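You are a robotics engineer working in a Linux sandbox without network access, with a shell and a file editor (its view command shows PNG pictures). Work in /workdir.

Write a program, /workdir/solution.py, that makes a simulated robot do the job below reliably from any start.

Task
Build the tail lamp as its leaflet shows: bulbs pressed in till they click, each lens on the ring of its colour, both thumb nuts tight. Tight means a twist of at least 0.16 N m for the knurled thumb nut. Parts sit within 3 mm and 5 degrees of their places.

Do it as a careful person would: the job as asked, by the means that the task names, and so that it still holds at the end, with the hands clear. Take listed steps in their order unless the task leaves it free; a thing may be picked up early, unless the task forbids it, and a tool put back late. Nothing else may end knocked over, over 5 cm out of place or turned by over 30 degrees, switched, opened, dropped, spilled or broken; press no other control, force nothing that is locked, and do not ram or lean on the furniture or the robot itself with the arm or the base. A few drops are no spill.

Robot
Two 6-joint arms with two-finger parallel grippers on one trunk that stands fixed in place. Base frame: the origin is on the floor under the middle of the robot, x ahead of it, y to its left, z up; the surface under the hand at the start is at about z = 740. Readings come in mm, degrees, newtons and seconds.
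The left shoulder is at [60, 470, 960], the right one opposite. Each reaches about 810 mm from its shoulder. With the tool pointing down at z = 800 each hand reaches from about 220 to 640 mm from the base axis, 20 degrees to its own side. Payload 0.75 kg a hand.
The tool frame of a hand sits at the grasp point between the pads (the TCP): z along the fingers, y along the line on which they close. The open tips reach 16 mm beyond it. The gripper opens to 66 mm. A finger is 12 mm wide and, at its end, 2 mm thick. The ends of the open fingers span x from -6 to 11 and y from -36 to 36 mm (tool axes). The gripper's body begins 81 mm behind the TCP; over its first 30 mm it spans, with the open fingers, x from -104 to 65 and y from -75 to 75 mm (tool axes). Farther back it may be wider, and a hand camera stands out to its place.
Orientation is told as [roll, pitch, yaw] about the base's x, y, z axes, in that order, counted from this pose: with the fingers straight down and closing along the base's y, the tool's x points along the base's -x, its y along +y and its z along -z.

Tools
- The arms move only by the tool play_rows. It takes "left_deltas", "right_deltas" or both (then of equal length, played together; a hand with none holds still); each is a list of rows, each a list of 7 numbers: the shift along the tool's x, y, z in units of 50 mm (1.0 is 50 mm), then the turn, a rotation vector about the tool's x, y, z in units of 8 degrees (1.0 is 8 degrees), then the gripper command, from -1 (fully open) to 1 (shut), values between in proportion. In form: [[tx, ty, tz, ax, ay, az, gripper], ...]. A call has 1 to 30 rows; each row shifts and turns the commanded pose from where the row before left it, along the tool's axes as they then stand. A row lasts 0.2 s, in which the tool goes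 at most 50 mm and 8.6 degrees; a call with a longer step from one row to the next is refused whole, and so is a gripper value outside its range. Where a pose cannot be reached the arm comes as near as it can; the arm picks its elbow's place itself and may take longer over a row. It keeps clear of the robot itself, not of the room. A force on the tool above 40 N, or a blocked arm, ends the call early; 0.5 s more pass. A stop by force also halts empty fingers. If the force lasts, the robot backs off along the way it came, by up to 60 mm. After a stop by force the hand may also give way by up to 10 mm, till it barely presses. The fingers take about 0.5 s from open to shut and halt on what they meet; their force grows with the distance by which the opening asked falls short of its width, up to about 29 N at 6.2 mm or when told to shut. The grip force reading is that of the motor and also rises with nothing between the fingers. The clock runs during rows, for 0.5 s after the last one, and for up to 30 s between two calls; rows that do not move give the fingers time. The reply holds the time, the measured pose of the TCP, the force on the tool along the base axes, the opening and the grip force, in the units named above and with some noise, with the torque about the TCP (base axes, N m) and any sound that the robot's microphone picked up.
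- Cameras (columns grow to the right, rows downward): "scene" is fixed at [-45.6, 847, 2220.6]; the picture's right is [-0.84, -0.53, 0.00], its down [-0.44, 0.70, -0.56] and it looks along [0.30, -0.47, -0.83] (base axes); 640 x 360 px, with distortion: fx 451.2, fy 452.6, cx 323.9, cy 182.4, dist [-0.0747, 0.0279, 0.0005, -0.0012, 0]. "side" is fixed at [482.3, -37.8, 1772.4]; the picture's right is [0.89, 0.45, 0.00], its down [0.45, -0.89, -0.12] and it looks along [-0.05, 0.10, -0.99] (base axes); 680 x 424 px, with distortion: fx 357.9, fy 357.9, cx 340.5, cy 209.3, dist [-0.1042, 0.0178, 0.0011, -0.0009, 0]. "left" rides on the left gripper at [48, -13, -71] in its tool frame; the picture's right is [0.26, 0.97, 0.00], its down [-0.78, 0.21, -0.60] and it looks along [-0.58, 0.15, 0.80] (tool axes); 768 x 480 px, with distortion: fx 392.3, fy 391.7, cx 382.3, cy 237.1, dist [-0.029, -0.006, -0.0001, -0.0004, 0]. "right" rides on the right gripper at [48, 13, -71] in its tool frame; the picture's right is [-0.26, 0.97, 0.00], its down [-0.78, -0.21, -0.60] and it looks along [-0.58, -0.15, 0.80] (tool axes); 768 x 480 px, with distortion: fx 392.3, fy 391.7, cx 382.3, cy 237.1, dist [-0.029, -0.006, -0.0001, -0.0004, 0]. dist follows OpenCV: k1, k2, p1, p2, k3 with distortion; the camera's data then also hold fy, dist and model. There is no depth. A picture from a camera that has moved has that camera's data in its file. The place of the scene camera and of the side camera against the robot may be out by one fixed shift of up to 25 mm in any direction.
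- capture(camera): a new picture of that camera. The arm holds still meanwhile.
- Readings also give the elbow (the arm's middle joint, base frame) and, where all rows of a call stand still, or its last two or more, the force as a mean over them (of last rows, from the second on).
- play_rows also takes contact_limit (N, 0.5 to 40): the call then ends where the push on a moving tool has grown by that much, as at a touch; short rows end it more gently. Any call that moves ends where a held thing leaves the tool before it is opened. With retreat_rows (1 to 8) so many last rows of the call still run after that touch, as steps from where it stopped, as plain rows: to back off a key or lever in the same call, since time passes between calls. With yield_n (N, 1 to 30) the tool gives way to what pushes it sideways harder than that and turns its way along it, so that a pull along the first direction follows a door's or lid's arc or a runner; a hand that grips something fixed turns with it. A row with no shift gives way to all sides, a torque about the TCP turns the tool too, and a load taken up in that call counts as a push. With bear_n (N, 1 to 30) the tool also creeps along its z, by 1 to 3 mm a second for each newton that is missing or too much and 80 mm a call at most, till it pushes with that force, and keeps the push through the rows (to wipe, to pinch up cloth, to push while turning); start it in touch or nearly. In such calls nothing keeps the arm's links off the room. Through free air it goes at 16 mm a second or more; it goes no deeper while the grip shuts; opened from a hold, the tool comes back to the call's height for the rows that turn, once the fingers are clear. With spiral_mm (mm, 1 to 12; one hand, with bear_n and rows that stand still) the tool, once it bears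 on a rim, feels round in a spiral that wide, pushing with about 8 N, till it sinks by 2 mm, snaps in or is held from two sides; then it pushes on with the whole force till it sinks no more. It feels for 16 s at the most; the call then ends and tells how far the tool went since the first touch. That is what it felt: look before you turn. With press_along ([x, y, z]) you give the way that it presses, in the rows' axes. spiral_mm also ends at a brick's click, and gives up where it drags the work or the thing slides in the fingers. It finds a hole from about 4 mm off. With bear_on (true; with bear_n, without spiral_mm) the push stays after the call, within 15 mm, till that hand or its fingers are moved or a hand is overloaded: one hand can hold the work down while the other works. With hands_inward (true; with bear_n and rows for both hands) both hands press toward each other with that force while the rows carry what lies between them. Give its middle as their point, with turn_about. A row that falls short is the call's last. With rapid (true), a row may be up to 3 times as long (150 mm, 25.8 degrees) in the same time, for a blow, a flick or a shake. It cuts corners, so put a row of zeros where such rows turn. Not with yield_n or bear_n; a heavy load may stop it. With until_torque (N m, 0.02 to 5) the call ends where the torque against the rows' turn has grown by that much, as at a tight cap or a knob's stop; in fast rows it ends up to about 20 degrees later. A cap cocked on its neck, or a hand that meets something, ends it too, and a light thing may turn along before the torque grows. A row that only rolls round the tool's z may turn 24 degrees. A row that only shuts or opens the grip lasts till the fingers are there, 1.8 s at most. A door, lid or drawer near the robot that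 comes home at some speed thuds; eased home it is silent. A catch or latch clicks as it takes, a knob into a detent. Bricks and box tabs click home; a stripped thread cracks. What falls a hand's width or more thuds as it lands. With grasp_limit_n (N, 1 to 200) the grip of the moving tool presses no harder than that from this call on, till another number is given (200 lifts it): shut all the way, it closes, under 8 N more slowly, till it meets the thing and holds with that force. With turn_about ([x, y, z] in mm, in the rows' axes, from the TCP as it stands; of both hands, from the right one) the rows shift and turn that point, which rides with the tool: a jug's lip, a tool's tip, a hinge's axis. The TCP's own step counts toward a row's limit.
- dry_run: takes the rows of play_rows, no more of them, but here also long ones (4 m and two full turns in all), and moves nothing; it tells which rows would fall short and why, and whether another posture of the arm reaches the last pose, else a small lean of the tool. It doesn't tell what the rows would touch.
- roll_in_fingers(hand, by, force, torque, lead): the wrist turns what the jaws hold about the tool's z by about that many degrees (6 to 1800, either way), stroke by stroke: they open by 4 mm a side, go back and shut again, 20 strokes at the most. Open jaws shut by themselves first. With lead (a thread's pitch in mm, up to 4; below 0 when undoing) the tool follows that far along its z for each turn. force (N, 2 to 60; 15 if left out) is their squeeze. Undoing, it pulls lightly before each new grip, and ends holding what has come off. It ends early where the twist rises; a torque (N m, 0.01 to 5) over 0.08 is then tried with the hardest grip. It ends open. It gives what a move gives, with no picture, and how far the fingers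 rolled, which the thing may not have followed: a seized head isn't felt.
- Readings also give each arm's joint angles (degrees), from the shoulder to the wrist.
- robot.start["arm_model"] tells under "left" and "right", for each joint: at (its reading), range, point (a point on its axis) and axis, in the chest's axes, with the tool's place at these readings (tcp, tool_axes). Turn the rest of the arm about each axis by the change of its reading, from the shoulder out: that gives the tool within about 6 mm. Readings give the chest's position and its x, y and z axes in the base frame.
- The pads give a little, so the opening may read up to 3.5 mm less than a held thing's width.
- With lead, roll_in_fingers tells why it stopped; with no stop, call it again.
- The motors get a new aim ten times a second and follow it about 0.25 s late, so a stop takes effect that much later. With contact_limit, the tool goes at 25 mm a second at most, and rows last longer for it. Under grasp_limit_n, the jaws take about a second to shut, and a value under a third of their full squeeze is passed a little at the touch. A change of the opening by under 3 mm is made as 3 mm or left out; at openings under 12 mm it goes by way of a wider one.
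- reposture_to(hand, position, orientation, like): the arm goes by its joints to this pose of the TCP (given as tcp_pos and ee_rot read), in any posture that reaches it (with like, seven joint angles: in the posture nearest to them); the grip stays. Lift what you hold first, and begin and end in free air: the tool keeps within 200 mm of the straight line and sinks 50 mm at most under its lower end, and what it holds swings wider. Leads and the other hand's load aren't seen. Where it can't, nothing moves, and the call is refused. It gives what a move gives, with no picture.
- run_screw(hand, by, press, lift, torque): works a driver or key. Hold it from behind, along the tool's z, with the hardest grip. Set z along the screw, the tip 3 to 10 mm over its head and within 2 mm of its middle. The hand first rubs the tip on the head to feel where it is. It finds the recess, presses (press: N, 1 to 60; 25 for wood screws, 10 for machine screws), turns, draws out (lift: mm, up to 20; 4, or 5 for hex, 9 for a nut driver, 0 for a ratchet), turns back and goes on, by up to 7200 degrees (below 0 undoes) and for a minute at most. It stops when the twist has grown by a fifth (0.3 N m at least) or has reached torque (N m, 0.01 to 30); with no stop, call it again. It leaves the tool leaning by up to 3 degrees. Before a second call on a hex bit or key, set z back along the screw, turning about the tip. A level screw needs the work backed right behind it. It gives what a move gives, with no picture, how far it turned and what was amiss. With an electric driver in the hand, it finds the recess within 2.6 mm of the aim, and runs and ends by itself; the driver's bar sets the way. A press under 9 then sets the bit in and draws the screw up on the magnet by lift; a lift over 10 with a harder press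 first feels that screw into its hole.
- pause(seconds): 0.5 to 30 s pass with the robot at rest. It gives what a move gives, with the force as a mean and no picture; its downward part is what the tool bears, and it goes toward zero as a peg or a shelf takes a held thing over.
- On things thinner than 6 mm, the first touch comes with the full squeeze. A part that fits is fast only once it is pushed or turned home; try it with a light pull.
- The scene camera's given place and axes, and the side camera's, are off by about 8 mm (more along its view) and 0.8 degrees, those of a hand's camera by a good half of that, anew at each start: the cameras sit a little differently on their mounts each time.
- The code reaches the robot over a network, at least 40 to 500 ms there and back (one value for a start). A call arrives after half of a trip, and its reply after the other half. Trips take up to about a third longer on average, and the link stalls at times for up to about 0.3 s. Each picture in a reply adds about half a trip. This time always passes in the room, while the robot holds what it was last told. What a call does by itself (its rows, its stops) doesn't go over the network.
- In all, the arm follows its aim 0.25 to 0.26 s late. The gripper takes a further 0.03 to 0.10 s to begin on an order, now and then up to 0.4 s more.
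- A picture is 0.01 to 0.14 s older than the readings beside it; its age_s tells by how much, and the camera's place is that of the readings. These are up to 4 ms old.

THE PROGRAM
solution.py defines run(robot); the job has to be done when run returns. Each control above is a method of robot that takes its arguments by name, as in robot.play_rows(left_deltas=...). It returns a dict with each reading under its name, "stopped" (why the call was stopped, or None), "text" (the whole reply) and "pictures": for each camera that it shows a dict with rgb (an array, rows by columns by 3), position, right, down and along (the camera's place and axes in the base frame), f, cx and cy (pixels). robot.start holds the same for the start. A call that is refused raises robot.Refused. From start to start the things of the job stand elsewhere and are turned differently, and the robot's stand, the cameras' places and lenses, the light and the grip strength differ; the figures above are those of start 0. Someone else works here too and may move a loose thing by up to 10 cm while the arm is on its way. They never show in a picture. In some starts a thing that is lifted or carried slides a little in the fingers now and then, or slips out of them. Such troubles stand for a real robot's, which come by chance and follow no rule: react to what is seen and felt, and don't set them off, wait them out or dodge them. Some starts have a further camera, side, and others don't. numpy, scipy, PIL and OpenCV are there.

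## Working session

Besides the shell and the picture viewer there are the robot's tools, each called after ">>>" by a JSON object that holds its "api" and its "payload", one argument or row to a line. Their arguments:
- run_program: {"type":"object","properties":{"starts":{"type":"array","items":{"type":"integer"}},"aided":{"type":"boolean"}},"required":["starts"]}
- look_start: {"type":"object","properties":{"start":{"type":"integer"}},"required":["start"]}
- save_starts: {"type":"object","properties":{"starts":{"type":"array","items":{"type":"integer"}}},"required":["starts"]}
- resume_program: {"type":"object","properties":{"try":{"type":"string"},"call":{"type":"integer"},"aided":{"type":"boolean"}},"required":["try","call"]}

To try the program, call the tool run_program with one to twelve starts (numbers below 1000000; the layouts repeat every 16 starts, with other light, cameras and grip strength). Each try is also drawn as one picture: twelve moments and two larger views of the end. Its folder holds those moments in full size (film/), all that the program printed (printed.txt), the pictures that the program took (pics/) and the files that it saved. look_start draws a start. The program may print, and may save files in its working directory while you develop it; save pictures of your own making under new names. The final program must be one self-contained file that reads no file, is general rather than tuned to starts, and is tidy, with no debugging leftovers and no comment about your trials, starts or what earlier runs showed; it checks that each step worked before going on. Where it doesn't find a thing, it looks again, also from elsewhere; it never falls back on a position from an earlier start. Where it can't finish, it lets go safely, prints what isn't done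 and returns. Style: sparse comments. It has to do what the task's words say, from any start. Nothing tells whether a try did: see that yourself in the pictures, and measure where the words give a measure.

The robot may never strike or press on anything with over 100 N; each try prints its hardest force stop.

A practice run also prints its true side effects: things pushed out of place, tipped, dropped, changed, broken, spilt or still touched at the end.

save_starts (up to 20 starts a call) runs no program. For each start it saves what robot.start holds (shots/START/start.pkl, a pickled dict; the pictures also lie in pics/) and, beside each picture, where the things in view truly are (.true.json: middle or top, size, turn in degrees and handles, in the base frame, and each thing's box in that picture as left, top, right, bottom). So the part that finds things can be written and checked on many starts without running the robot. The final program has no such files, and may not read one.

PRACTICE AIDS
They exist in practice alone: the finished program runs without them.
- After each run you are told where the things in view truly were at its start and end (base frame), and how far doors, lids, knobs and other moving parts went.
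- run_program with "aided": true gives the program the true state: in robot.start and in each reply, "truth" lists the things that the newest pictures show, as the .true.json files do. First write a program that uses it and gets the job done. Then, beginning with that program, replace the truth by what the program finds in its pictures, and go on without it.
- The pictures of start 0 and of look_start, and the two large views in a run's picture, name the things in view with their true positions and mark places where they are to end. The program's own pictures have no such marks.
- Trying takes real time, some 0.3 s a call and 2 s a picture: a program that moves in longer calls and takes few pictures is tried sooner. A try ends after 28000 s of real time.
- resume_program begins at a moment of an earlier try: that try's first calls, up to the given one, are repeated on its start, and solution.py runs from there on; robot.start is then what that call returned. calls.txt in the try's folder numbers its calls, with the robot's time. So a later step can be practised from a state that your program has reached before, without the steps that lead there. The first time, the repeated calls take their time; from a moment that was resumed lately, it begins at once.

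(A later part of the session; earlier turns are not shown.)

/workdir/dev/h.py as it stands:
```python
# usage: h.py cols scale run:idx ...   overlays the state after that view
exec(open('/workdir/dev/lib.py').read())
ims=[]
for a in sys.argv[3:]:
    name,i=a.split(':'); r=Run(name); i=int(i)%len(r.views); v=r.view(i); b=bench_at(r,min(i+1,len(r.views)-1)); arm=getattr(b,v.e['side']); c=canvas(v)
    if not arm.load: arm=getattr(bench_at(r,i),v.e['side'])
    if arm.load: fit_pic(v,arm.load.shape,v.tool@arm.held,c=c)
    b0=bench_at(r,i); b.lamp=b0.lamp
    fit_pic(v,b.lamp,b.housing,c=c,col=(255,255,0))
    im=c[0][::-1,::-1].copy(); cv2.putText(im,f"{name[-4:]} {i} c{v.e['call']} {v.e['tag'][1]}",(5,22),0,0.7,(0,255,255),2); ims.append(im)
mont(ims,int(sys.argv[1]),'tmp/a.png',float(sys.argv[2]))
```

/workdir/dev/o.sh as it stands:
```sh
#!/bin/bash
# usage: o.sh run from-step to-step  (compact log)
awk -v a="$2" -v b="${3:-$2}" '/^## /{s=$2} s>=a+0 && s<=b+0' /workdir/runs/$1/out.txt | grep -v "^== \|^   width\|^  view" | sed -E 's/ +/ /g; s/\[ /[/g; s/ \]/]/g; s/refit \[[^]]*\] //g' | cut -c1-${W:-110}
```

```bash
cd /workdir && grep "@\|Error\|Trace\|checkpoint T" runs/034_start60/out.txt | cut -c1-200
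```

```text
@ spin (32.0, 779.0)
@ spin (-2.0, 778.0)
@ spin (-37.0, 777.0)
@ spin (-72.0, 776.0)
@ spin (-107.0, 775.0)
@ spin (-145.0, 775.0)
@ first stop (-3.0, 774.0)
== checkpoint T call 667 view 15 clock 1003.1
@ heave 0.08 stop (-4.0, 774.0)
@ heave 0.1 stop (-6.0, 774.0)
@ heave 0.12 stop (-7.0, 774.0)
@ heave 0.14 stop (-7.0, 774.0)
@ heave 0.16 stop (-8.0, 774.0)
@ heave 0.18 stop (-7.0, 774.0)
@ heave 0.2 stop (-6.0, 774.0)
@ heave 0.22 stop (-3.0, 774.0)
@ heave 0.25 stop (-1.0, 774.0)
@ heave 0.3 0.19 (3.0, 774.0)
@ heave 0.3 0.19 (3.0, 774.0)
@ heave 0.3 0.18 (5.0, 774.0)
@ heave 0.3 0.19 (6.0, 774.0)
@ curve 0.19 0.24 0.17 0.14 -0.02 0.1 0.11 0.13 0.11 0.12 0.23 0.19 0.0 0.01 0.05 0.09 0.16 0.09 0.08 0.18 24.0
@ (11.0, 774.0)
@ free 0.02 -0.01 0.05 0.03 0.03 0.02 0.03 0.01 0.01 0.03
```

```bash
cd /workdir && for a in "65 7" "66 7" "59 13" "78 11"; do set -- $a; echo "== $a"; awk -v a=$2 '/^## /{s=$2} s==a' runs/033_start$1/out.txt | grep -m1 -B11 "trouble" | sed -E 's/ +/ /g; s/\[ /[/g; s/refit \[[^]]*\] //g' | cut -c1-75 | grep -v "in hand"; done; f(){ W=80 dev/o.sh $1 $2 $2 | grep "entry\|down\|trouble\|dip" | awk '/entry/{printf "\n"} {gsub(/[\[\]]/,""); printf "%s(%.1f %.1f %.1f|%s) ", substr($1,1,2), $2,$3,$4,$NF}'; echo; }; f 033_start54 9
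```

```text
== 65 7
 grasp error [-0.34 -0.1 0.61 0.35 -0.29 -1.05] [2.2 1.4 0.2]
 width 54.0 [1.33 0.98 0.95]
 view 80 c322 r look_at_load approach
 lamp 0.57 [0.77 0.04 0.03 0. 0. 0.03]
 view 81 c324 r look_at_load find_lamp
 lamp 0.99 [0.58 0.23 0.04 0. -0. 0.02]
 view 82 c326 r look_at_load approach
 lamp 0.5 [-0.07 -0.31 -0. 0. 0. 0.01]
!! trouble: the housing was not seen
== 66 7
 grasp error [0.22 0.34 0.05 0.54 -0.09 0.11] [0.3 -0.1 0.4]
 width 55.7 [-0.91 -0.7 0.1 ]
 view 77 c305 r look_at_load approach
 lamp 0.57 [2.86 -12.05 -0.44 0.05 0.02 2.72]
 view 78 c307 r look_at_load find_lamp
 lamp 0.96 [0.36 -0.36 0.04 -0. -0. 0.02]
 view 79 c309 r look_at_load approach
 lamp 0.52 [3.28 -10.05 -0.56 0.12 0.07 -0.7 ]
!! trouble: the housing was not seen
== 59 13
## 13 starting the right nut
 plans [(-99.0, 0.87)]
 relay 5.400703833825913 ['right', array([226.63, -25.93, 759.13]), array([
 view 127 c621 r take choose
 spot nut None 0.86 0.86 [0.76 0.24 -0. ]
 view 128 c623 r take choose
 spot nut None 0.89 0.89 [-0.12 -0.29 0. ]
 grasp error [-0.35 -0.68 -0.02 -0.1 0.22 -0.05] [0.6 0.7 -0.3]
 width 22.1 [0.11 -0.25 -0.04]
 [627] play_rows stopped: stopped in row 6 (right hand): the held thing lef
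!! trouble: the right arm was stopped: stopped in row 6 (right hand): the h
== 78 11
## 11 starting the left nut
 plans [(0.8, 1.0), (-99.0, 0.99)]
 view 106 c450 l take start_nut
 spot nut None 0.92 0.92 [0.22 -1.19 0. ]
 view 107 c452 l take start_nut
 spot nut None 0.85 0.87 [0.2 -0.07 0. ]
 grasp error [-0.59 0.37 -0.53 -0.1 -0.1 0.01] [-3.3 7.3 0.8]
 width 22.0 [-3.48 7.99 0.66]
 [456] play_rows stopped: stopped in row 6 (left hand): the held thing left
!! trouble: the left arm was stopped: stopped in row 6 (left hand): the hel

en(-0.2 -0.3 -3.0|-0.5) di(-0.6 1.1 0.6|1.2) di(-0.5 1.0 0.2|2.6) di(-0.4 0.8 0.1|4.5) do(1.9 3.9 19.1|7.7) 
en(0.4 0.1 -3.8|-1.2) di(0.5 -0.4 1.1|2.6) di(1.1 0.3 1.2|5.) di(0.6 0.3 0.8|7.5) do(1.6 1.8 21.2|3.2) do(2.1 2.7 21.0|7.3) 
en(-0.1 -0.4 -4.4|-0.9) di(0.2 0.8 2.3|0.5) di(0.5 1.2 0.7|4.4) di(1.1 1.4 0.9|3.6) do(2.4 2.8 20.8|7.2) 
en(0.6 0.0 -4.4|-0.5) di(0.7 -0.2 2.7|1.8) di(0.8 0.1 1.1|6.) do(0.9 0.3 21.1|4.2) do(2.1 1.4 21.2|4.2) 
en(-0.1 0.0 -2.5|-1.9) di(0.4 0.1 1.7|0.7) di(0.7 -0.2 1.1|1.5) di(0.7 -0.1 0.9|2.2) do(0.9 -0.2 20.9|1.5) do(1.9 0.9 21.1|2.8) 
en(-0.4 0.3 -3.5|1.4) di(0.0 0.2 -0.2|2.5) di(0.5 0.4 -0.3|5.1) do(1.0 0.9 19.9|4.3) do(1.3 1.8 19.9|5.9) 
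en(-0.1 0.5 -2.9|0.2) di(-1.7 0.5 -1.1|1.8) di(-1.9 0.5 -1.8|1.2) do(-2.2 -0.6 13.2|1.9) do(-0.5 0.5 10.7|1.1) do(-1.3 -0.4 6.5|1.2) do(-1.9 -0.9 1.0|1.5) do(-0.7 0.0 0.1|3.2) 
```

```bash
cd /workdir && awk '/^## /{s=$2} s==9' runs/033_start54/out.txt | grep "lamp\|view\|in hand\|lean" | sed -E 's/ +/ /g; s/\[ /[/g; s/refit \[[^]]*\] //g' | head -13; cat runs/03[13]_*/out.txt | awk '/^## /{s=$2} /view.*look_at_load (insert|approach)/{v=$NF} /lamp [01]/{ if(v!=""){x=$0; sub(/.*lamp /,"",x); split(x,a," "); k=s" "v; n[k]++; if(a[1]<=0.62) f[k]++}; v=""} END{for(k in n) if(f[k]) print k, f[k]"/"n[k]}' | sort -n; V=$(awk '/^## /{s=$2} s==9 && /view.*insert/{print $2; exit}' runs/033_start54/out.txt); python dev/h.py 3 0.55 033_start65:80 033_start66:77 033_start54:$V
```

```text
 right lean 35 yaw 56
 view 98 c432 r take fit_round
 view 99 c434 r take fit_round
 view 100 c439 r look_at_load approach
 in hand 0.82 [-0.39 -2.43 0.25 -1.14 0.47 0.76]
 lamp 0.83 [-0.03 0.07 -0.04 0. 0. -0.06]
 view 101 c442 r look_at_load insert
 in hand 0.81 [0.02 -0.17 0.3 0.23 -0.27 0.59]
 lamp 0.76 [0.73 0.5 -0.66 0.02 0.01 0.63]
 view 102 c454 r look_at_load insert
 in hand 0.79 [-0.4 -1.46 1.89 -0.94 0.31 -0.26]
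 lamp 0.77 [0.1 -0.04 -0.73 0.01 0. 0.05]
 view 103 c464 r look_at_load insert
3 insert 1/24
7 approach 4/24
13 approach 2/22
```

View /workdir/tmp/a.png

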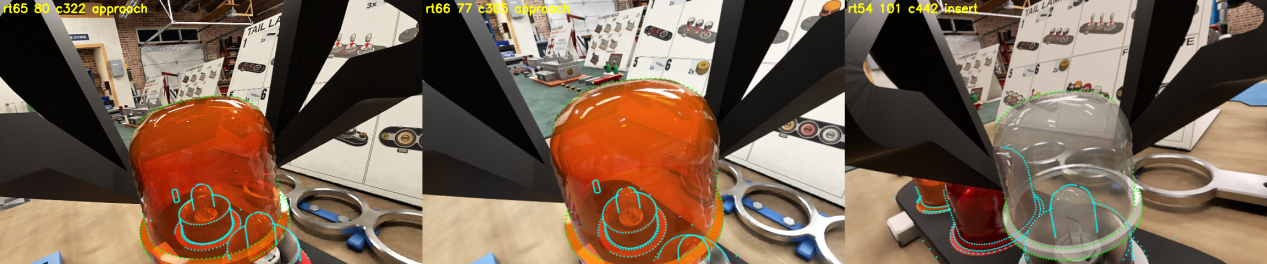

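```bash
cd /workdir && wc -l dev/src/*.py && cat dev/src/75_worker.py
```

```text
  119 dev/src/10_geometry.py
  248 dev/src/20_arm.py
  101 dev/src/30_view.py
   60 dev/src/40_housing.py
  213 dev/src/50_shapes.py
  156 dev/src/55_parts.py
  283 dev/src/60_bench.py
  173 dev/src/70_skills.py
  351 dev/src/75_worker.py
  296 dev/src/80_job.py
 2000 total
ENTRY = {"reflector": 12, "bulb": 9.5, "lens": 20, "nut": 1}


class Worker(Planner):
    """Taking, carrying and setting down."""

    def spot_again(self, view, part):
        """Corrects a part's pose from a close view; returns how it moved over the bench."""
        if part.kind == "bezel":
            share, found = refit(view, part.shape, part.pose, part.pose, [4, 4, 0.7, 0.1, 0.1, 1.5], (2.5, 1.6, 1.2, 0.8), 0.8,
                                 self.lamp.posts(self.housing))
            seen = Part("bezel", found, share)
        else:
            hue = hues(view, self.frame)
            seen = judge(view, hue, part.kind, part.pose)
            if seen.edges < 0.75:
                second = judge(view, hue, part.kind, shifted(part.pose, slide(view, part.shape, part.pose, 12)))
                seen = max(seen, second, key=lambda option: option.edges)
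        print("   spot", part, seen.colour, round(seen.score, 2), round(seen.edges, 2), seen.spot - part.spot)  #D
        if seen.edges < 0.55:
            self.parts.remove(part)
            raise Trouble(f"the {part} is not where it was")
        axis = 2 if part.kind == "bulb" else 0
        shift = carried_over(pose(), part.spot, seen.spot, heading(seen.pose[:3, axis]) - heading(part.pose[:3, axis]))
        part.pose = seen.pose
        return shift

    def reach(self, arm, grasp, what):
        """Lowers the open fingers round something."""
        arm.move(grasp, speed=12)
        for error in (1.0, 2.4):
            arm.settle(grasp, [PAD, 0, 10], side=error, up=error, turn=2.5, tries=6)
        print("   grasp error", arm.error(grasp, [PAD, 0, 10]), arm.force)  #D
        if length(arm.error(grasp, [PAD, 0, 10])[:3]) > 3.5:
            raise Trouble(f"the fingers did not get round the {what}")

    def take(self, arm, part, grasp, width):
        self.park(self.other(arm))
        arm.opening, self.lost_at = wider(width), part.spot
        self.travel(arm, self.drawn_in(arm, backed(grasp, (TABLE + 92 - grasp[2, 3]) / -grasp[2, 2])))
        grasp = self.spot_again(arm.look(), part) @ grasp
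        arm.move(backed(grasp, 22 + 1.2 * part.shape.middle[2] * (part.kind != "bulb")))
        grasp = self.spot_again(arm.look(), part) @ grasp
        self.reach(arm, grasp, part)
        self.close_on(arm, part, width)
        self.parts.remove(part)
        arm.move(shifted(grasp, (55 if part.pose[2, 3] > TABLE + 12 else 25) * Z),
                 self.raised(arm, grasp, TABLE + 84 - part.pose[2, 3]), speed=20)

    def raised(self, arm, tool, height):
        """A higher pose clear of the leaflets. The bezel swings about its free end, which may still be down."""
        high = shifted(tool, height * Z)
        shift = (self.drawn_in(arm, high) - high)[:3, 3]
        if arm.load.kind != "bezel":
            return shifted(high, shift)
        lever = (high[:3, 3] - apply(high @ arm.held, 4 * Z)) * [2, 2, 0]
        return shifted(turned(high, np.degrees(np.cross(lever, shift)) / (lever @ lever), high[:3, 3]), shift)

    def squeeze(self, arm, width, what):
        arm.set_opening(0)
        print("   width", arm.width, arm.force)  #D
        if not width - 4 < arm.width < max(width + 2, 17):
            arm.set_opening(wider(width))
            raise Trouble(f"the {what} was not gripped")

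    def close_on(self, arm, part, width):
        tool = arm.tool
        self.squeeze(arm, width, part)
        axis = int(width == WEDGE_WIDTH and arm.width > 10)
        if width == WEDGE_WIDTH:
            part.pose = part.pose @ pose(R=rot(Z * wrap(heading(tool[:3, 1] @ part.pose[:3, :3]) - 90 * axis, 180)))
        held = inverse(tool) @ part.pose
        if width == WEDGE_WIDTH or part.kind == "bezel":
            held = turned(held, np.degrees(np.cross(held[:3, axis], Y)) * np.sign(held[1, axis]), np.array([PAD, 0, 10]))
        arm.load, arm.held = part, shifted(held, -apply(held, part.shape.middle)[1] * Y)

    def look_at_load(self, arm):
        """Measures how the load sits in the fingers; returns the view with the load hidden."""
        view, part = arm.look(), arm.load
        shape = {"bulb": ClearBulb, "bezel": SHAPES["tab"]}.get(part.kind, part.shape)
        end = held_tab(arm) if part.kind == "bezel" else pose()
        share, found = refit(view, shape, view.tool @ arm.held @ end, view.tool @ pose([PAD, 0, 5]),
                             [2, 0.6, 2, 0.7, 4, 0.7], (1.2, 0.8, 0.5, 0.5), 0.86)
        if part.kind == "bulb" and abs(arm.held[2, 2]) > 0.72:
            found = fit_spin(view, found)
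        print("   in hand", round(share, 2), untwist(inverse(arm.held @ end) @ inverse(view.tool) @ found))  #D
        if share < 0.5:
            raise Trouble(f"the {part} does not sit well in the fingers")
        arm.held = inverse(view.tool) @ found @ inverse(end)
        view.clear &= 1 - cv2.dilate(part.shape.mask(view, arm.carried), np.ones((9, 9), np.uint8))
        return view

    def locate_lamp(self, view, guess=None):
        """Corrects the housing's pose from a view, if that shows it well."""
        guess = self.housing if guess is None else guess
        share, found = refit(view, self.lamp, guess, guess, [4, 4, 0.7, 0.1, 0.1, 1.5], (2.5, 1.6, 1.2, 0.8, 0.6), 0.75)
        print("   lamp", round(share, 2), untwist(inverse(self.housing) @ found))  #D
        if share > 0.62:
            self.housing = flat_pose([*found[:2, 3], TABLE], heading(found[:3, 0]))
        return share > 0.62

    def find_lamp(self, arm):
        """Looks for the housing from higher up, also where it may have been moved to."""
        for yaw, distance in ((35, 320), (60, 350), (10, 300)):
            for tool in itertools.islice(self.viewpoints(arm, apply(self.housing, Z * PLATE), distance, 100, [yaw]), 1):
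                self.travel(arm, tool)
                view = self.look_at_load(arm) if arm.load else arm.look()
                guess = search_outline(view, self.frame, stadium(114.8, 40.9, 0), 75, lambda x, y: np.hypot(x, y) < 160)
                if self.locate_lamp(view, guess) or self.locate_lamp(view):
                    return
        raise Trouble("the housing was not found")

    def pass_over(self, giver, held):
        """Hands a bulb that is held by its wedge to the other hand, which takes it by the dome."""
        taker, bulb = self.other(giver), giver.load
        place, held = self.meeting(giver, held)
        self.travel(giver, place @ inverse(giver.held))
        if giver.held[0, 2] > 0:
            self.look_at_load(giver)
        taker.opening, seen = 36, giver.carried
        self.travel(taker, backed(seen @ inverse(held), 110))
        for distance in (45, 18):
            taker.move(backed(seen @ inverse(held), distance), speed=15)
            view = taker.look()
            share, found = refit(view, ClearBulb, seen, seen @ pose(21 * Z), [2, 2, 2, 2, 1, 1], (1.5, 1, 0.7, 0.5), 0.73)
            if distance < 20 or giver.width > 8:
                found = fit_spin(view, found)
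            print("   seen", round(share, 2), untwist(inverse(seen) @ found))  #D
            if share > 0.5:
                seen = found
        if share <= 0.5:
            raise Trouble("the bulb was not seen in the other hand")
        taker.move(seen @ inverse(held), speed=10)
        taker.settle(seen @ inverse(held), [PAD, 0, 5], side=0.9, up=1.0)
        self.close_on(taker, Part("bulb", seen, 1), WIDTHS["bulb"])
        taker.load.pose, giver.load = pose(bulb.spot, hand_axes(0, -20) @ held[:3, :3]), None
        giver.set_opening(26)
        giver.move(backed(giver.tool, 70))
        self.park(giver)

    def lower(self, arm, goal):
        """Feels its way down with the load; returns the height that is left."""
        point = arm.held[:3, 3]
        height, stalls = -arm.error(goal, point)[2], 0
        while height > -1.5 and stalls < (2 if height > 3 and arm.force[2] < 7 else 1):
            arm.move(shifted(goal, max(height - 5 - 3 * stalls, -3.5) * Z), speed=4, learn=False)
            before, height = height, -arm.error(goal, point)[2]
            stalls = (stalls + 1) * (before - height < 1.8)
            print("   down", -arm.error(goal, point), arm.force)  #D
        return height

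    def enter(self, arm, rim):
        """Takes the load past the rim of its seat, which it meets at that tool pose."""
        point = arm.held[:3, 3]
        line = arm.slant(point)
        for height in (6, 3):
            arm.move(shifted(rim, height * line), speed=4)
        arm.settle(shifted(rim, 3 * line), point, side=0.6, line=line)
        print("   entry", arm.error(rim, point)[:3] - arm.error(rim, point)[2] * (line - Z), arm.force)  #D
        for _ in range(3):
            arm.dip(shifted(rim, -2.5 * Z), point)
            print("   dip", -(arm.error(rim, point)[:3] - arm.error(rim, point)[2] * (line - Z)), arm.force)  #D
            if arm.error(rim, point)[2] > 1.5 or arm.force[2] > 5:
                break

    def approach(self, arm, place, axes):
        """Carries the load to where the camera shows the housing."""
        for again in (False, True):
            if again:
                self.find_lamp(arm)
            self.travel(arm, self.drawn_in(arm, arm.viewpoint(apply(self.housing, place), 230, axes, (382, 60))))
            if self.locate_lamp(self.look_at_load(arm)):
                return
        raise Trouble("the housing was not seen")

    def insert(self, arm, target, place):
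        """Brings the load down to a place on the housing; returns its seat, turned as the load is."""
        kind, entry = arm.load.kind, ENTRY[arm.load.kind]
        yaw = heading((inverse(self.housing) @ target @ arm.held)[:3, 0])
        seat = aim = flat_pose(place, 180 * round(yaw / 180) if kind == "bulb" else yaw)

        def goal(height):
            if kind == "nut":
                return pose(apply(self.housing, aim[:3, 3] + height * Z) - target[:3, :3] @ arm.held[:3, 3], target[:3, :3])
            return shifted(self.housing @ aim, height * Z) @ inverse(arm.held)
        self.approach(arm, place, target[:3, :3])
        arm.move(goal(70 - 15 * (kind == "nut")))
        if kind == "nut":
            self.locate_lamp(self.look_at_load(arm))
        for attempt in range(13):
            arm.move(goal(entry + 11), speed=15)
            self.locate_lamp(self.look_at_load(arm))
            if kind == "nut":
                for height in (entry + 6, entry + 3):
                    arm.move(goal(height), speed=4)
                arm.settle(goal(entry + 3), arm.held[:3, 3], side=0.6)
                print("   entry", arm.error(goal(entry + 3), arm.held[:3, 3]), arm.force)  #D
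                arm.move(goal(-2), speed=3, learn=False)
                return seat
            if attempt > 2:
                aim = shifted(seat, 1.2 * rot(144 * attempt * Z)[0])
            self.enter(arm, goal(entry))
            if self.lower(arm, goal(0)) < (6.5 if kind == "bulb" else 5):
                return seat
        raise Trouble(f"the {arm.load} did not go in")

    def watch_bezel(self, helper, arm):
        """Measures with the other hand's camera how the bezel hangs from its tab, about which it may tilt."""
        view, pivot, options = helper.look(), arm.tool @ pose([PAD, 0, 7]), []
        for tilt in sorted(range(-30, 50, 2), key=abs):
            guess = turned(arm.carried, tilt * pivot[:3, 1], pivot[:3, 3])
            if angle(view.eye - guess[:3, 3], guess[:3, 2]) < 80 and best(options)[0] < 0.75:
                options.append(fit_shape(view, SHAPES["bezel"], guess, pivot, [3, 3, 3, 1, 3, 1], (4, 2.5, 1.6, 1.2, 0.8))[::-1])
        share, found = best(options)
        print("   watch", round(share, 2), len(options), untwist(inverse(pivot) @ found @ inverse(arm.carried) @ pivot), apply(found, [STUD * Y, -STUD * Y])[:, 2] - TABLE)  #D
        if share < 0.65:
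            raise Trouble("the bezel was not seen in the other hand")
        arm.held = inverse(arm.tool) @ found

    def hoist_bezel(self, arm, target):
        """Lifts the bezel until its free end is above the lenses too, and brings it over the lamp."""
        helper = self.other(arm)
        helper.opening = 56
        if not self.locate_lamp(self.look_from(helper, self.drawn_in(helper, backed(self.tab_grasp(helper), 110)))):
            raise Trouble("the housing was not seen")
        helper.move(self.drawn_in(helper, backed(shifted(self.tab_grasp(helper), 70 * Z), 130)))
        for _ in range(5):
            self.watch_bezel(helper, arm)
            lack = TABLE + 98 - apply(arm.carried, [STUD * Y, -STUD * Y])[:, 2].min()
            if lack < 8:
                target = self.housing @ target
                return arm.move(shifted(target, (arm.tool - target)[2, 3] * Z), speed=10)
            arm.move(self.raised(arm, arm.tool, min(lack + 4, 90)), speed=12)
        raise Trouble("the bezel hangs too low")

    @contextlib.contextmanager
    def joined(self, helper, arm, level):
        """The second hand takes the bezel's free tab and lifts it level; on trouble it gives the bezel back."""
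        lean, helper.opening = self.tab_lean(helper), 44
        for distance in (60, 22):
            self.watch_bezel(helper, arm)
            helper.move(backed(tab_hold(arm.carried, helper, lean, 3), distance), speed=15)
        self.watch_bezel(helper, arm)
        pivot, bezel, hanging = apply(arm.tool, [PAD, 0, 7]), arm.carried, arm.held
        slope = np.degrees(np.arcsin(np.cross(bezel[:3, 2], Z) @ arm.tool[:3, 1])) * arm.tool[:3, 1]
        print("   slope", slope)  #D
        arc = [tab_hold(turned(bezel, share * slope, pivot), helper, lean, 3) for share in (0, 0.33, 0.67, 1)]
        self.reach(helper, arc[0], "bezel")
        self.squeeze(helper, WIDTHS["bezel"], "bezel")
        helper.move(*arc[1:], speed=8, learn=False)
        helper.load, helper.held, arm.held = arm.load, inverse(arc[-1]) @ turned(bezel, slope, pivot), level
        heights = [hand.tool[2, 3] for hand in self.arms]
        try:
            yield
        except Trouble:
            self.move_both([shifted(hand.tool, (z - hand.tool[2, 3]) * Z) for hand, z in zip(self.arms, heights)], 6)
            helper.move(*arc[::-1], speed=8, learn=False)
            arm.held = hanging
            self.let_go(helper)
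            raise
        self.let_go(*self.arms)

    def lower_bezel(self):
        """Both hands take the bezel down over the lenses, each with its tab's hole over the stud as it sees it."""
        leans = {arm: angle(arm.tool[:3, 2], -Z) for arm in self.arms}
        lamps = {arm: self.housing for arm in self.arms}

        def hole(arm):
            return (arm.held @ held_tab(arm))[:3, 3]

        def goal(arm, offset):
            R = hand_axes(heading(arm.mirror * lamps[arm][:3, 1]), leans[arm])
            tool = pose(apply(lamps[arm], offset - arm.mirror * STUD * Y) - R @ hole(arm), R)
            return shifted(tool, max(TABLE + PLATE + 0.5 - apply(tool, finger_points(30, FINGER[:1]))[..., 2].min(), 0) * Z)

        def go(height, speed, shifts=np.zeros((2, 3)), settle=False):
            goals = [goal(arm, height * Z + shift) for arm, shift in zip(self.arms, shifts)]
            self.move_both(goals, speed)
            for arm, tool in zip(self.arms, goals) if settle else ():
                arm.settle(tool, hole(arm), side=0.8, up=2.5, turn=2, tries=3)
            print("   both", height, *[arm.error(g, hole(arm))[:3] for arm, g in zip(self.arms, goals)], self.left.force, self.right.force)  #D
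            return np.array([apply(arm.tool, hole(arm))[2] - TABLE for arm in self.arms])
        for _ in range(3):
            go(78, 8)
            seen = {arm: self.housing for arm in self.arms if self.locate_lamp(self.look_at_load(arm))}
            if not seen:
                raise Trouble("the housing was not seen")
            lamps = {arm: seen.get(arm, self.housing) for arm in self.arms}
            go(68, 4, settle=True)
            if any(go(height, 4).max() > height + 6 for height in (58, 48, 42)):
                continue
            shifts = np.zeros((2, 3))
            for attempt in range(1, 6):
                go(38, 3, shifts, settle=True)
                stuck = go(27, 3, shifts) > 31.5
                if not stuck.any():
                    go(SEATS["bezel"], 3)
                    return
                go(40, 3, shifts)
                shifts[stuck] = 1.6 * rot(90 * attempt * Z)[0]
        raise Trouble("the bezel does not go down")

    def click_in(self, arm):
        """Presses ever harder on the bulb until it clicks."""
        start, point = arm.tool, arm.held[:3, 3]
        arm.heard = ""
        for force in range(6, 31, 3):
            arm.bear(shifted(start, (arm.tool - start)[2, 3] * Z), point, force)
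            print("   press", force, -arm.error(start, point), arm.force)  #D
            if "snap" in arm.heard or "click" in arm.heard:
                break
        arm.bear(arm.tool, point, 1)
        return "snap" in arm.heard or "click" in arm.heard

    def let_go(self, *arms):
        for arm in arms:
            arm.load = None
            arm.set_opening(min(arm.width + 11, FULL_OPENING))
        for arm in arms:
            clear = backed(arm.tool, 40)
            arm.move(clear, self.drawn_in(arm, shifted(clear, max(TABLE + 100 - clear[2, 3], 0) * Z)), speed=18)

    def put_down(self, arm, target):
        """Sets the load on the bench."""
        part = arm.load
        self.travel(arm, self.drawn_in(arm, shifted(target, 84 * Z)))
        with contextlib.suppress(Trouble):
            self.look_at_load(arm)
        T = target @ arm.held
        if part.kind == "bulb":
            goal = shifted(target, (TABLE - apply(T, part.shape.corners)[:, 2].min()) * Z)
            part.pose = flat_pose([*apply(T, part.shape.middle)[:2], TABLE], heading(T[:3, 2])) @ LYING
        else:
            part.pose = flat_pose([*T[:2, 3], part.pose[2, 3] if part.kind == "bezel" else TABLE], heading(T[:3, 0]))
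            goal = part.pose @ inverse(arm.held)
        arm.move(shifted(goal, 25 * Z), shifted(goal, 6 * Z), speed=15)
        self.lower(arm, goal)
        self.parts.append(part)
        self.let_go(arm)

    def set_aside(self, arm):
        """Puts the load back where it lay, or on another free place."""
        part = arm.load
        home = part.pose @ inverse(arm.held)
        if part.kind != "bezel":
            spots = itertools.islice(self.free_spots(part, [arm.shoulder]), 4)
            home = best(self.best_setting(arm, part, [carried_over(home, part.spot, spot, turn) for turn in range(0, 360, 20)])
                        for spot in spots)[1]
        self.put_down(arm, home)
```

```bash
cd /workdir && cat dev/src/80_job.py; cat dev/build.py
```

```text
NUT_START, NUT_REACH, FULL_ROLL, TIGHT = 33, 568, 163, 0.16
TRIES = 5


class Job(Worker):
    """The steps of the leaflet."""

    def survey(self):
        self.park(self.right)
        for arm in self.arms:
            arm.bias = np.zeros_like(arm.bias)
            self.calibrate(arm, arm is self.right)
            if arm is self.left:
                self.find_bezel(arm)
            for _ in self.sweep(arm, self.side_of(arm)):
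                pass
            self.park(arm)

    def choose(self, kind, plan, colour=None):
        """A part of that kind with a plan for it; one that lies badly is first moved on the bench."""
        if not self.known(kind, colour):
            self.search(kind, colour)
        parts = self.known(kind, colour)
        if not parts:
            raise Trouble(f"no {kind} was found")
        plans = [(*plan(part), part) for part in parts]
        print("   plans", [(round(float(p[0]), 1), round(float(p[-1].score), 2)) for p in plans])  #D
        quality, *chosen = best((p[0] - 20 * max(0.7 - p[-1].score, 0), *p[1:]) for p in plans)
        if quality < 0:
            relay, *move = best((*self.plan_relay(part, plan), part) for part in parts)
            print("   relay", relay, [getattr(m, "side", None) or m[:3, 3] for m in move[:-1] if m is not None])  #D
            if relay > max(quality + 1, -3):
                arm, grasp, target, part = move
                self.take(arm, part, grasp, WIDTHS[kind])
                self.put_down(arm, target)
                quality, *chosen = *plan(part), part
        if quality < -3:
            raise Trouble(f"no {kind} can be reached")
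        return chosen

    def offset(self, view, shape, seat, spread):
        """How far a fitted part lies from its seat, or None if the view does not show it there."""
        T = self.housing @ seat
        others = [other.posts(self.housing @ place) for other, place in self.lamp.members if place[2, 3] + 2 * other.middle[2] > 60]
        share, found = refit(view, shape, T, T, spread, (2, 1.2, 0.8), 0.6, np.vstack([NO_POSTS, *others]))
        print("   seated", round(share, 2), untwist(inverse(T) @ found))  #D
        return untwist(inverse(T) @ found) if share > 0.5 else None

    def check_seated(self, arm, part, seat):
        """Adds a part that was let go to the lamp, if it shows on its seat; else it counts as loose again."""
        self.lamp.members.append((part.shape, seat))
        views = itertools.islice(self.viewpoints(arm, apply(self.housing, seat[:3, 3]), 220, 100, (40, 0)), 2)
        for tool in itertools.chain([None], views):
            view = arm.look() if tool is None else self.look_from(arm, tool)
            self.locate_lamp(view)
            offset = self.offset(view, part.shape, seat, [2, 2, 2, 1, 1, 0.01])
            if offset is not None and length(offset[:3]) < 3 and length(offset[3:]) < (2 if part.kind == "bezel" else 5):
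                return
        self.lamp.members.pop()
        if offset is not None and part.kind != "bulb":
            part.pose = self.housing @ shifted(seat, seat[:3, :3] @ offset[:3])
            self.parts.append(part)
        raise Trouble(f"the {part} is not on its seat")

    def fit_round(self, kind, y, colour=None):
        place = np.array([0, y, SEATS[kind]], float)
        arm, grasp, target, part = self.choose(
            kind, lambda part: self.plan_move(part, apply(self.housing, place), self.arms), colour)
        print("  ", arm.side, "lean", round(angle(grasp[:3, 2], -Z)), "yaw", round(heading(-target[:3, 0])))  #D
        self.take(arm, part, grasp, WIDTHS[kind])
        seat = self.insert(arm, target, place)
        self.let_go(arm)
        self.check_seated(arm, part, seat)

    def fit_reflector(self, y):
        self.fit_round("reflector", y)

    def fit_lens(self, y):
        self.fit_round("lens", y, self.ring_colours()[y])

    def fit_bulb(self, y):
        place = np.array([0, y, SEATS["bulb"]], float)
        giver, grasp, target, bulb = self.choose("bulb", lambda bulb: self.plan_bulb(bulb, self.housing @ pose(place)))
        arm = self.other(giver)
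        self.take(giver, bulb, grasp, WEDGE_WIDTH)
        self.pass_over(giver, inverse(target) @ self.housing @ pose(place))
        for _ in range(3):
            seat = self.insert(arm, target, place)
            if self.click_in(arm):
                self.let_go(arm)
                self.lamp.members.append((bulb.shape, seat))
                return
            arm.move(shifted(arm.tool, 45 * Z), speed=10)
        raise Trouble("the bulb did not click")

    def fit_bezel(self):
        if not self.known("bezel"):
            self.park(self.right)
            self.find_bezel(self.left)
        bezel = self.known("bezel")[0]
        yaw = heading((inverse(self.housing) @ bezel.pose)[:3, 0])
        seat = flat_pose(SEATS["bezel"] * Z, 180 * round(yaw / 180))
        quality, arm, grasp, target = self.plan_bezel(bezel, self.housing @ seat)
        print("   plan", quality, arm.side, angle(grasp[:3, 2], -Z))  #D
        target = inverse(self.housing) @ target
        self.take(arm, bezel, grasp, WIDTHS["bezel"])
        self.bare &= gap(table_grid(self.frame, CELL), bezel.posts[:3]) > 0
        level = arm.held
        self.hoist_bezel(arm, target)
        with self.joined(self.other(arm), arm, level):
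            self.lower_bezel()
        self.check_seated(self.other(arm), bezel, seat)
        self.home = self.housing

    def stud(self, y):
        return apply(self.housing, [0, y, 0])

    def straddle(self, arm):
        """Sets the open fingers on both sides of the bezel's tab."""
        arm.opening = 46
        self.travel(arm, self.drawn_in(arm, backed(self.tab_grasp(arm), 90)))
        if not self.locate_lamp(arm.look()):
            raise Trouble("the housing was not seen")
        arm.move(backed(self.tab_grasp(arm), 30))
        self.reach(arm, self.tab_grasp(arm), "bezel")

    def slide_lamp(self, goal):
        for arm in self.arms:
            self.straddle(arm)
        for arm in self.arms:
            self.squeeze(arm, WIDTHS["bezel"], "bezel")
        self.move_both([goal @ inverse(self.housing) @ arm.tool for arm in self.arms], 4)
        self.housing = goal
        self.let_go(*self.arms)
        self.locate_lamp(self.left.look())

    def bring_in_reach(self, y):
        """Draws the lamp a little nearer if an upright hand cannot reach that stud; returns the arm for it."""
        arm = self.left if y > 0 else self.right
        toward = (arm.shoulder - self.stud(y)) * [1, 1, 0]
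        if length(toward) > NUT_REACH + 8:
            x, along, _ = unit(toward) @ self.housing[:3, :3]
            shift = np.array([2.5 * x, along, 0]) * (length(toward) - NUT_REACH) / (2.5 * x * x + along * along)
            self.slide_lamp(self.housing @ flat_pose(shift * [0.5, 1, 0], -np.degrees(shift[0] / (2 * y))))
        return arm

    def follow(self, y, point):
        """Notes that the stud at y has come to that point; the lamp swings about its other end."""
        along = unit((point - self.stud(-y)) * [1, 1, 0]) * np.sign(y)
        self.housing = flat_pose([*(point - y * along)[:2], TABLE], heading(along) - 90)

    def stroke(self, arm, y, anchor, start, end, step, torque):
        """Takes the nut anew, keeps it near the anchor and turns it; returns the twist that it met, which is the torque if that stopped it."""
        lack = TABLE + SEATS["nut"] + 6 - apply(arm.tool, 16 * Z)[2]
        if lack > 2.5 and abs(start - arm.roll) > 40:
            arm.move(shifted(arm.tool, lack * Z), speed=4)
        arm.roll_to(start, until_torque=0.25)
        shape, seat = self.lamp.members[-1]
        T = self.housing @ seat
        share, found = refit(arm.look(), shape, T, T, [3, 3, 0.5, 0.1, 0.1, 0.01], (2, 1.2, 0.8, 0.5), 0.78)
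        print("   nut", round(share, 2), (found - T)[:3, 3])  #D
        if share < 0.6:
            raise Trouble("the nut was not seen on its stud")
        self.follow(y, found[:3, 3])
        clear = max(TABLE + SEATS["nut"] + 3 - found[2, 3], 0) * (end - start > 40)
        self.reach(arm, nut_grasp(found[:3, 3] + clear * Z, heading(-arm.tool[:3, 0])), "nut")
        arm.relax()
        held = apply(inverse(arm.tool), found[:3, 3]) * [1, 0, 1]
        self.squeeze(arm, WIDTHS["nut"], "nut")
        drift = (apply(arm.tool, held) - anchor) * [1, 1, 0]
        if length(drift) > 5:
            arm.move(shifted(arm.tool, -drift), speed=3, learn=False)
            arm.relax()
            print("   drift", drift, (apply(arm.tool, held) - anchor)[:2], arm.width)  #D
        felt = torque if arm.roll_to(end, step, until_torque=torque) else min(arm.torque[2], 0.99 * torque)
        print("   stroke", round(felt, 3), torque, round(arm.roll), arm.width, arm.torque[2], round(apply(arm.tool, 16 * Z)[2] - TABLE, 1), held, seat[2, 3].round(1))  #D
        self.follow(y, apply(arm.tool, held))
        self.lamp.members[-1] = shape, pose([0, y, max(seat[2, 3] - (arm.roll - start) / 360, SEATS["nut"])])
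        arm.set_opening(34)
        arm.relax()
        return felt

    def has_caught(self, arm, y):
        """Tries the held nut with a light pull: the lamp comes along if the nut is on its stud."""
        here = arm.tool
        arm.move(shifted(here, Z - 7 * self.housing[:3, 0]), speed=3, learn=False)
        before, view = self.housing, self.look_at_load(arm)
        self.follow(y, arm.carried[:3, 3])
        if not self.locate_lamp(view) and not self.locate_lamp(view, before):
            raise Trouble("the housing was not seen")
        miss = length((arm.carried[:3, 3] - self.stud(y))[:2])
        print("   caught", miss)  #D
        if miss < 3.5:
            arm.move(here, speed=3, learn=False)
            self.follow(y, arm.carried[:3, 3])
        return miss < 3.5

    def start_nut(self, y):
        arm, place = self.bring_in_reach(y), np.array([0, y, NUT_START], float)
        _, grasp, target, nut = self.choose("nut", lambda nut: self.plan_move(nut, apply(self.housing, place), [arm], [0]))
        self.take(arm, nut, grasp, WIDTHS["nut"])
        for _ in range(4):
            seat = self.insert(arm, target, place)
            arm.roll_to(FULL_ROLL, 15, until_torque=0.15)
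            if self.has_caught(arm, y):
                arm.load = None
                arm.set_opening(34)
                self.lamp.members.append((nut.shape, shifted(seat, -0.5 * Z)))
                return
            arm.move(shifted(arm.tool, 55 * Z), speed=8)
        raise Trouble("the nut does not take to its stud")

    def tighten_nut(self, y):
        arm = self.left if y > 0 else self.right
        helper = self.other(arm)
        if length(arm.tool[:3, 3] - self.stud(y)) > 80:
            arm.opening, base = 34, apply(self.housing, self.lamp.members[-1][1][:3, 3])
            self.travel(arm, self.drawn_in(arm, backed(nut_grasp(base, self.facing(arm, base)), 70)))
            arm.move(backed(nut_grasp(base, self.facing(arm, base)), 20))
        self.straddle(helper)
        helper.set_opening(33)
        anchor, loose, firm = self.stud(y), 2, 0
        for _ in range(28):
            if loose >= 2:
                loose = 2 * (self.stroke(arm, y, anchor, -FULL_ROLL, FULL_ROLL, 20, 0.12) < 0.12)
            else:
                felt = self.stroke(arm, y, anchor, 0, 24, 3, 0.3)
                loose, firm = (loose + 1) * (felt < 0.1), firm + (felt >= TIGHT)
            if firm >= 4 and felt > TIGHT + 0.03 or firm >= 7:
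                break
        else:
            raise Trouble("the nut is not tight")
        self.let_go(arm, helper)
        self.park(helper)
        view = arm.look()
        self.locate_lamp(view)
        offset = self.offset(view, SHAPES["nut"], pose([0, y, SEATS["nut"]]), [0.3, 0.3, 3, 0.1, 0.1, 0.01])
        if offset is None or offset[2] > 2.5:
            raise Trouble("the nut is not down")

    def put_back(self):
        """Slides the lamp back if the work on the nuts has shifted it."""
        shift = untwist(inverse(self.home) @ self.housing)
        print("   shift", shift, untwist(inverse(self.frame) @ self.housing))  #D
        if length(shift[:3]) > 20 or length(shift[3:]) > 10:
            self.slide_lamp(self.home)

    def free_hands(self):
        """Backs both hands off and sets down what they hold."""
        for arm in sorted(self.arms, key=lambda arm: arm.load is not None):
            arm.play(arm.still())
            if arm.load and arm.width > 2:
                arm.move(shifted(arm.tool, max(TABLE + 84 - arm.carried[2, 3], 0) * Z), speed=12)
                self.set_aside(arm)
            elif self.air(arm, arm.tool) < 15 or not arm.opening:
                self.lost_at = arm.tool[:3, 3] * [1, 1, 0] + TABLE * Z if arm.load else self.lost_at
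                self.let_go(arm)
            self.park(arm)

    def attempt(self, step, *arguments):
        for tries in range(TRIES):
            try:
                if tries:
                    self.free_hands()
                    if step != self.survey:
                        self.find_lamp(self.nearest(self.housing[:3, 3]))
                return step(*arguments)
            except (Trouble, self.robot.Refused) as trouble:
                print("!! trouble:", trouble)  #D
                reason = trouble
        raise Trouble(reason)

    def steps(self):
        yield "finding the parts", self.survey
        for name, step in (("reflector", self.fit_reflector), ("bulb", self.fit_bulb), ("lens", self.fit_lens)):
            for y, side in zip(SOCKETS[::-1], ("left", "middle", "right")):
                yield f"{side} {name}", step, y
        yield "bezel", self.fit_bezel
        for y, side in ((STUD, "left"), (-STUD, "right")):
            yield f"starting the {side} nut", self.start_nut, y
            yield f"tightening the {side} nut", self.tighten_nut, y
        yield "putting the lamp back", self.put_back


def run(robot):
    job = Job(robot)
    steps = list(job.steps())
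    try:
        while steps:
            job.attempt(*steps[0][1:])
            steps.pop(0)
    except Trouble as trouble:
        print(f"Stopped: {trouble}. Not done: {', '.join(step[0] for step in steps)}.")
    for _ in range(3):
        with contextlib.suppress(Trouble, robot.Refused):
            return job.free_hands()
import sys,glob,re
src=''.join(open(f).read() for f in sorted(glob.glob('/workdir/dev/src/*.py')))
if len(sys.argv)==1: src=''.join(l for l in src.splitlines(True) if not l.rstrip().endswith('#D'))
for f in sys.argv[1:]: src+='\n'+open(f).read()
open('/workdir/solution.py','w').write(src.rstrip()+'\n')
```

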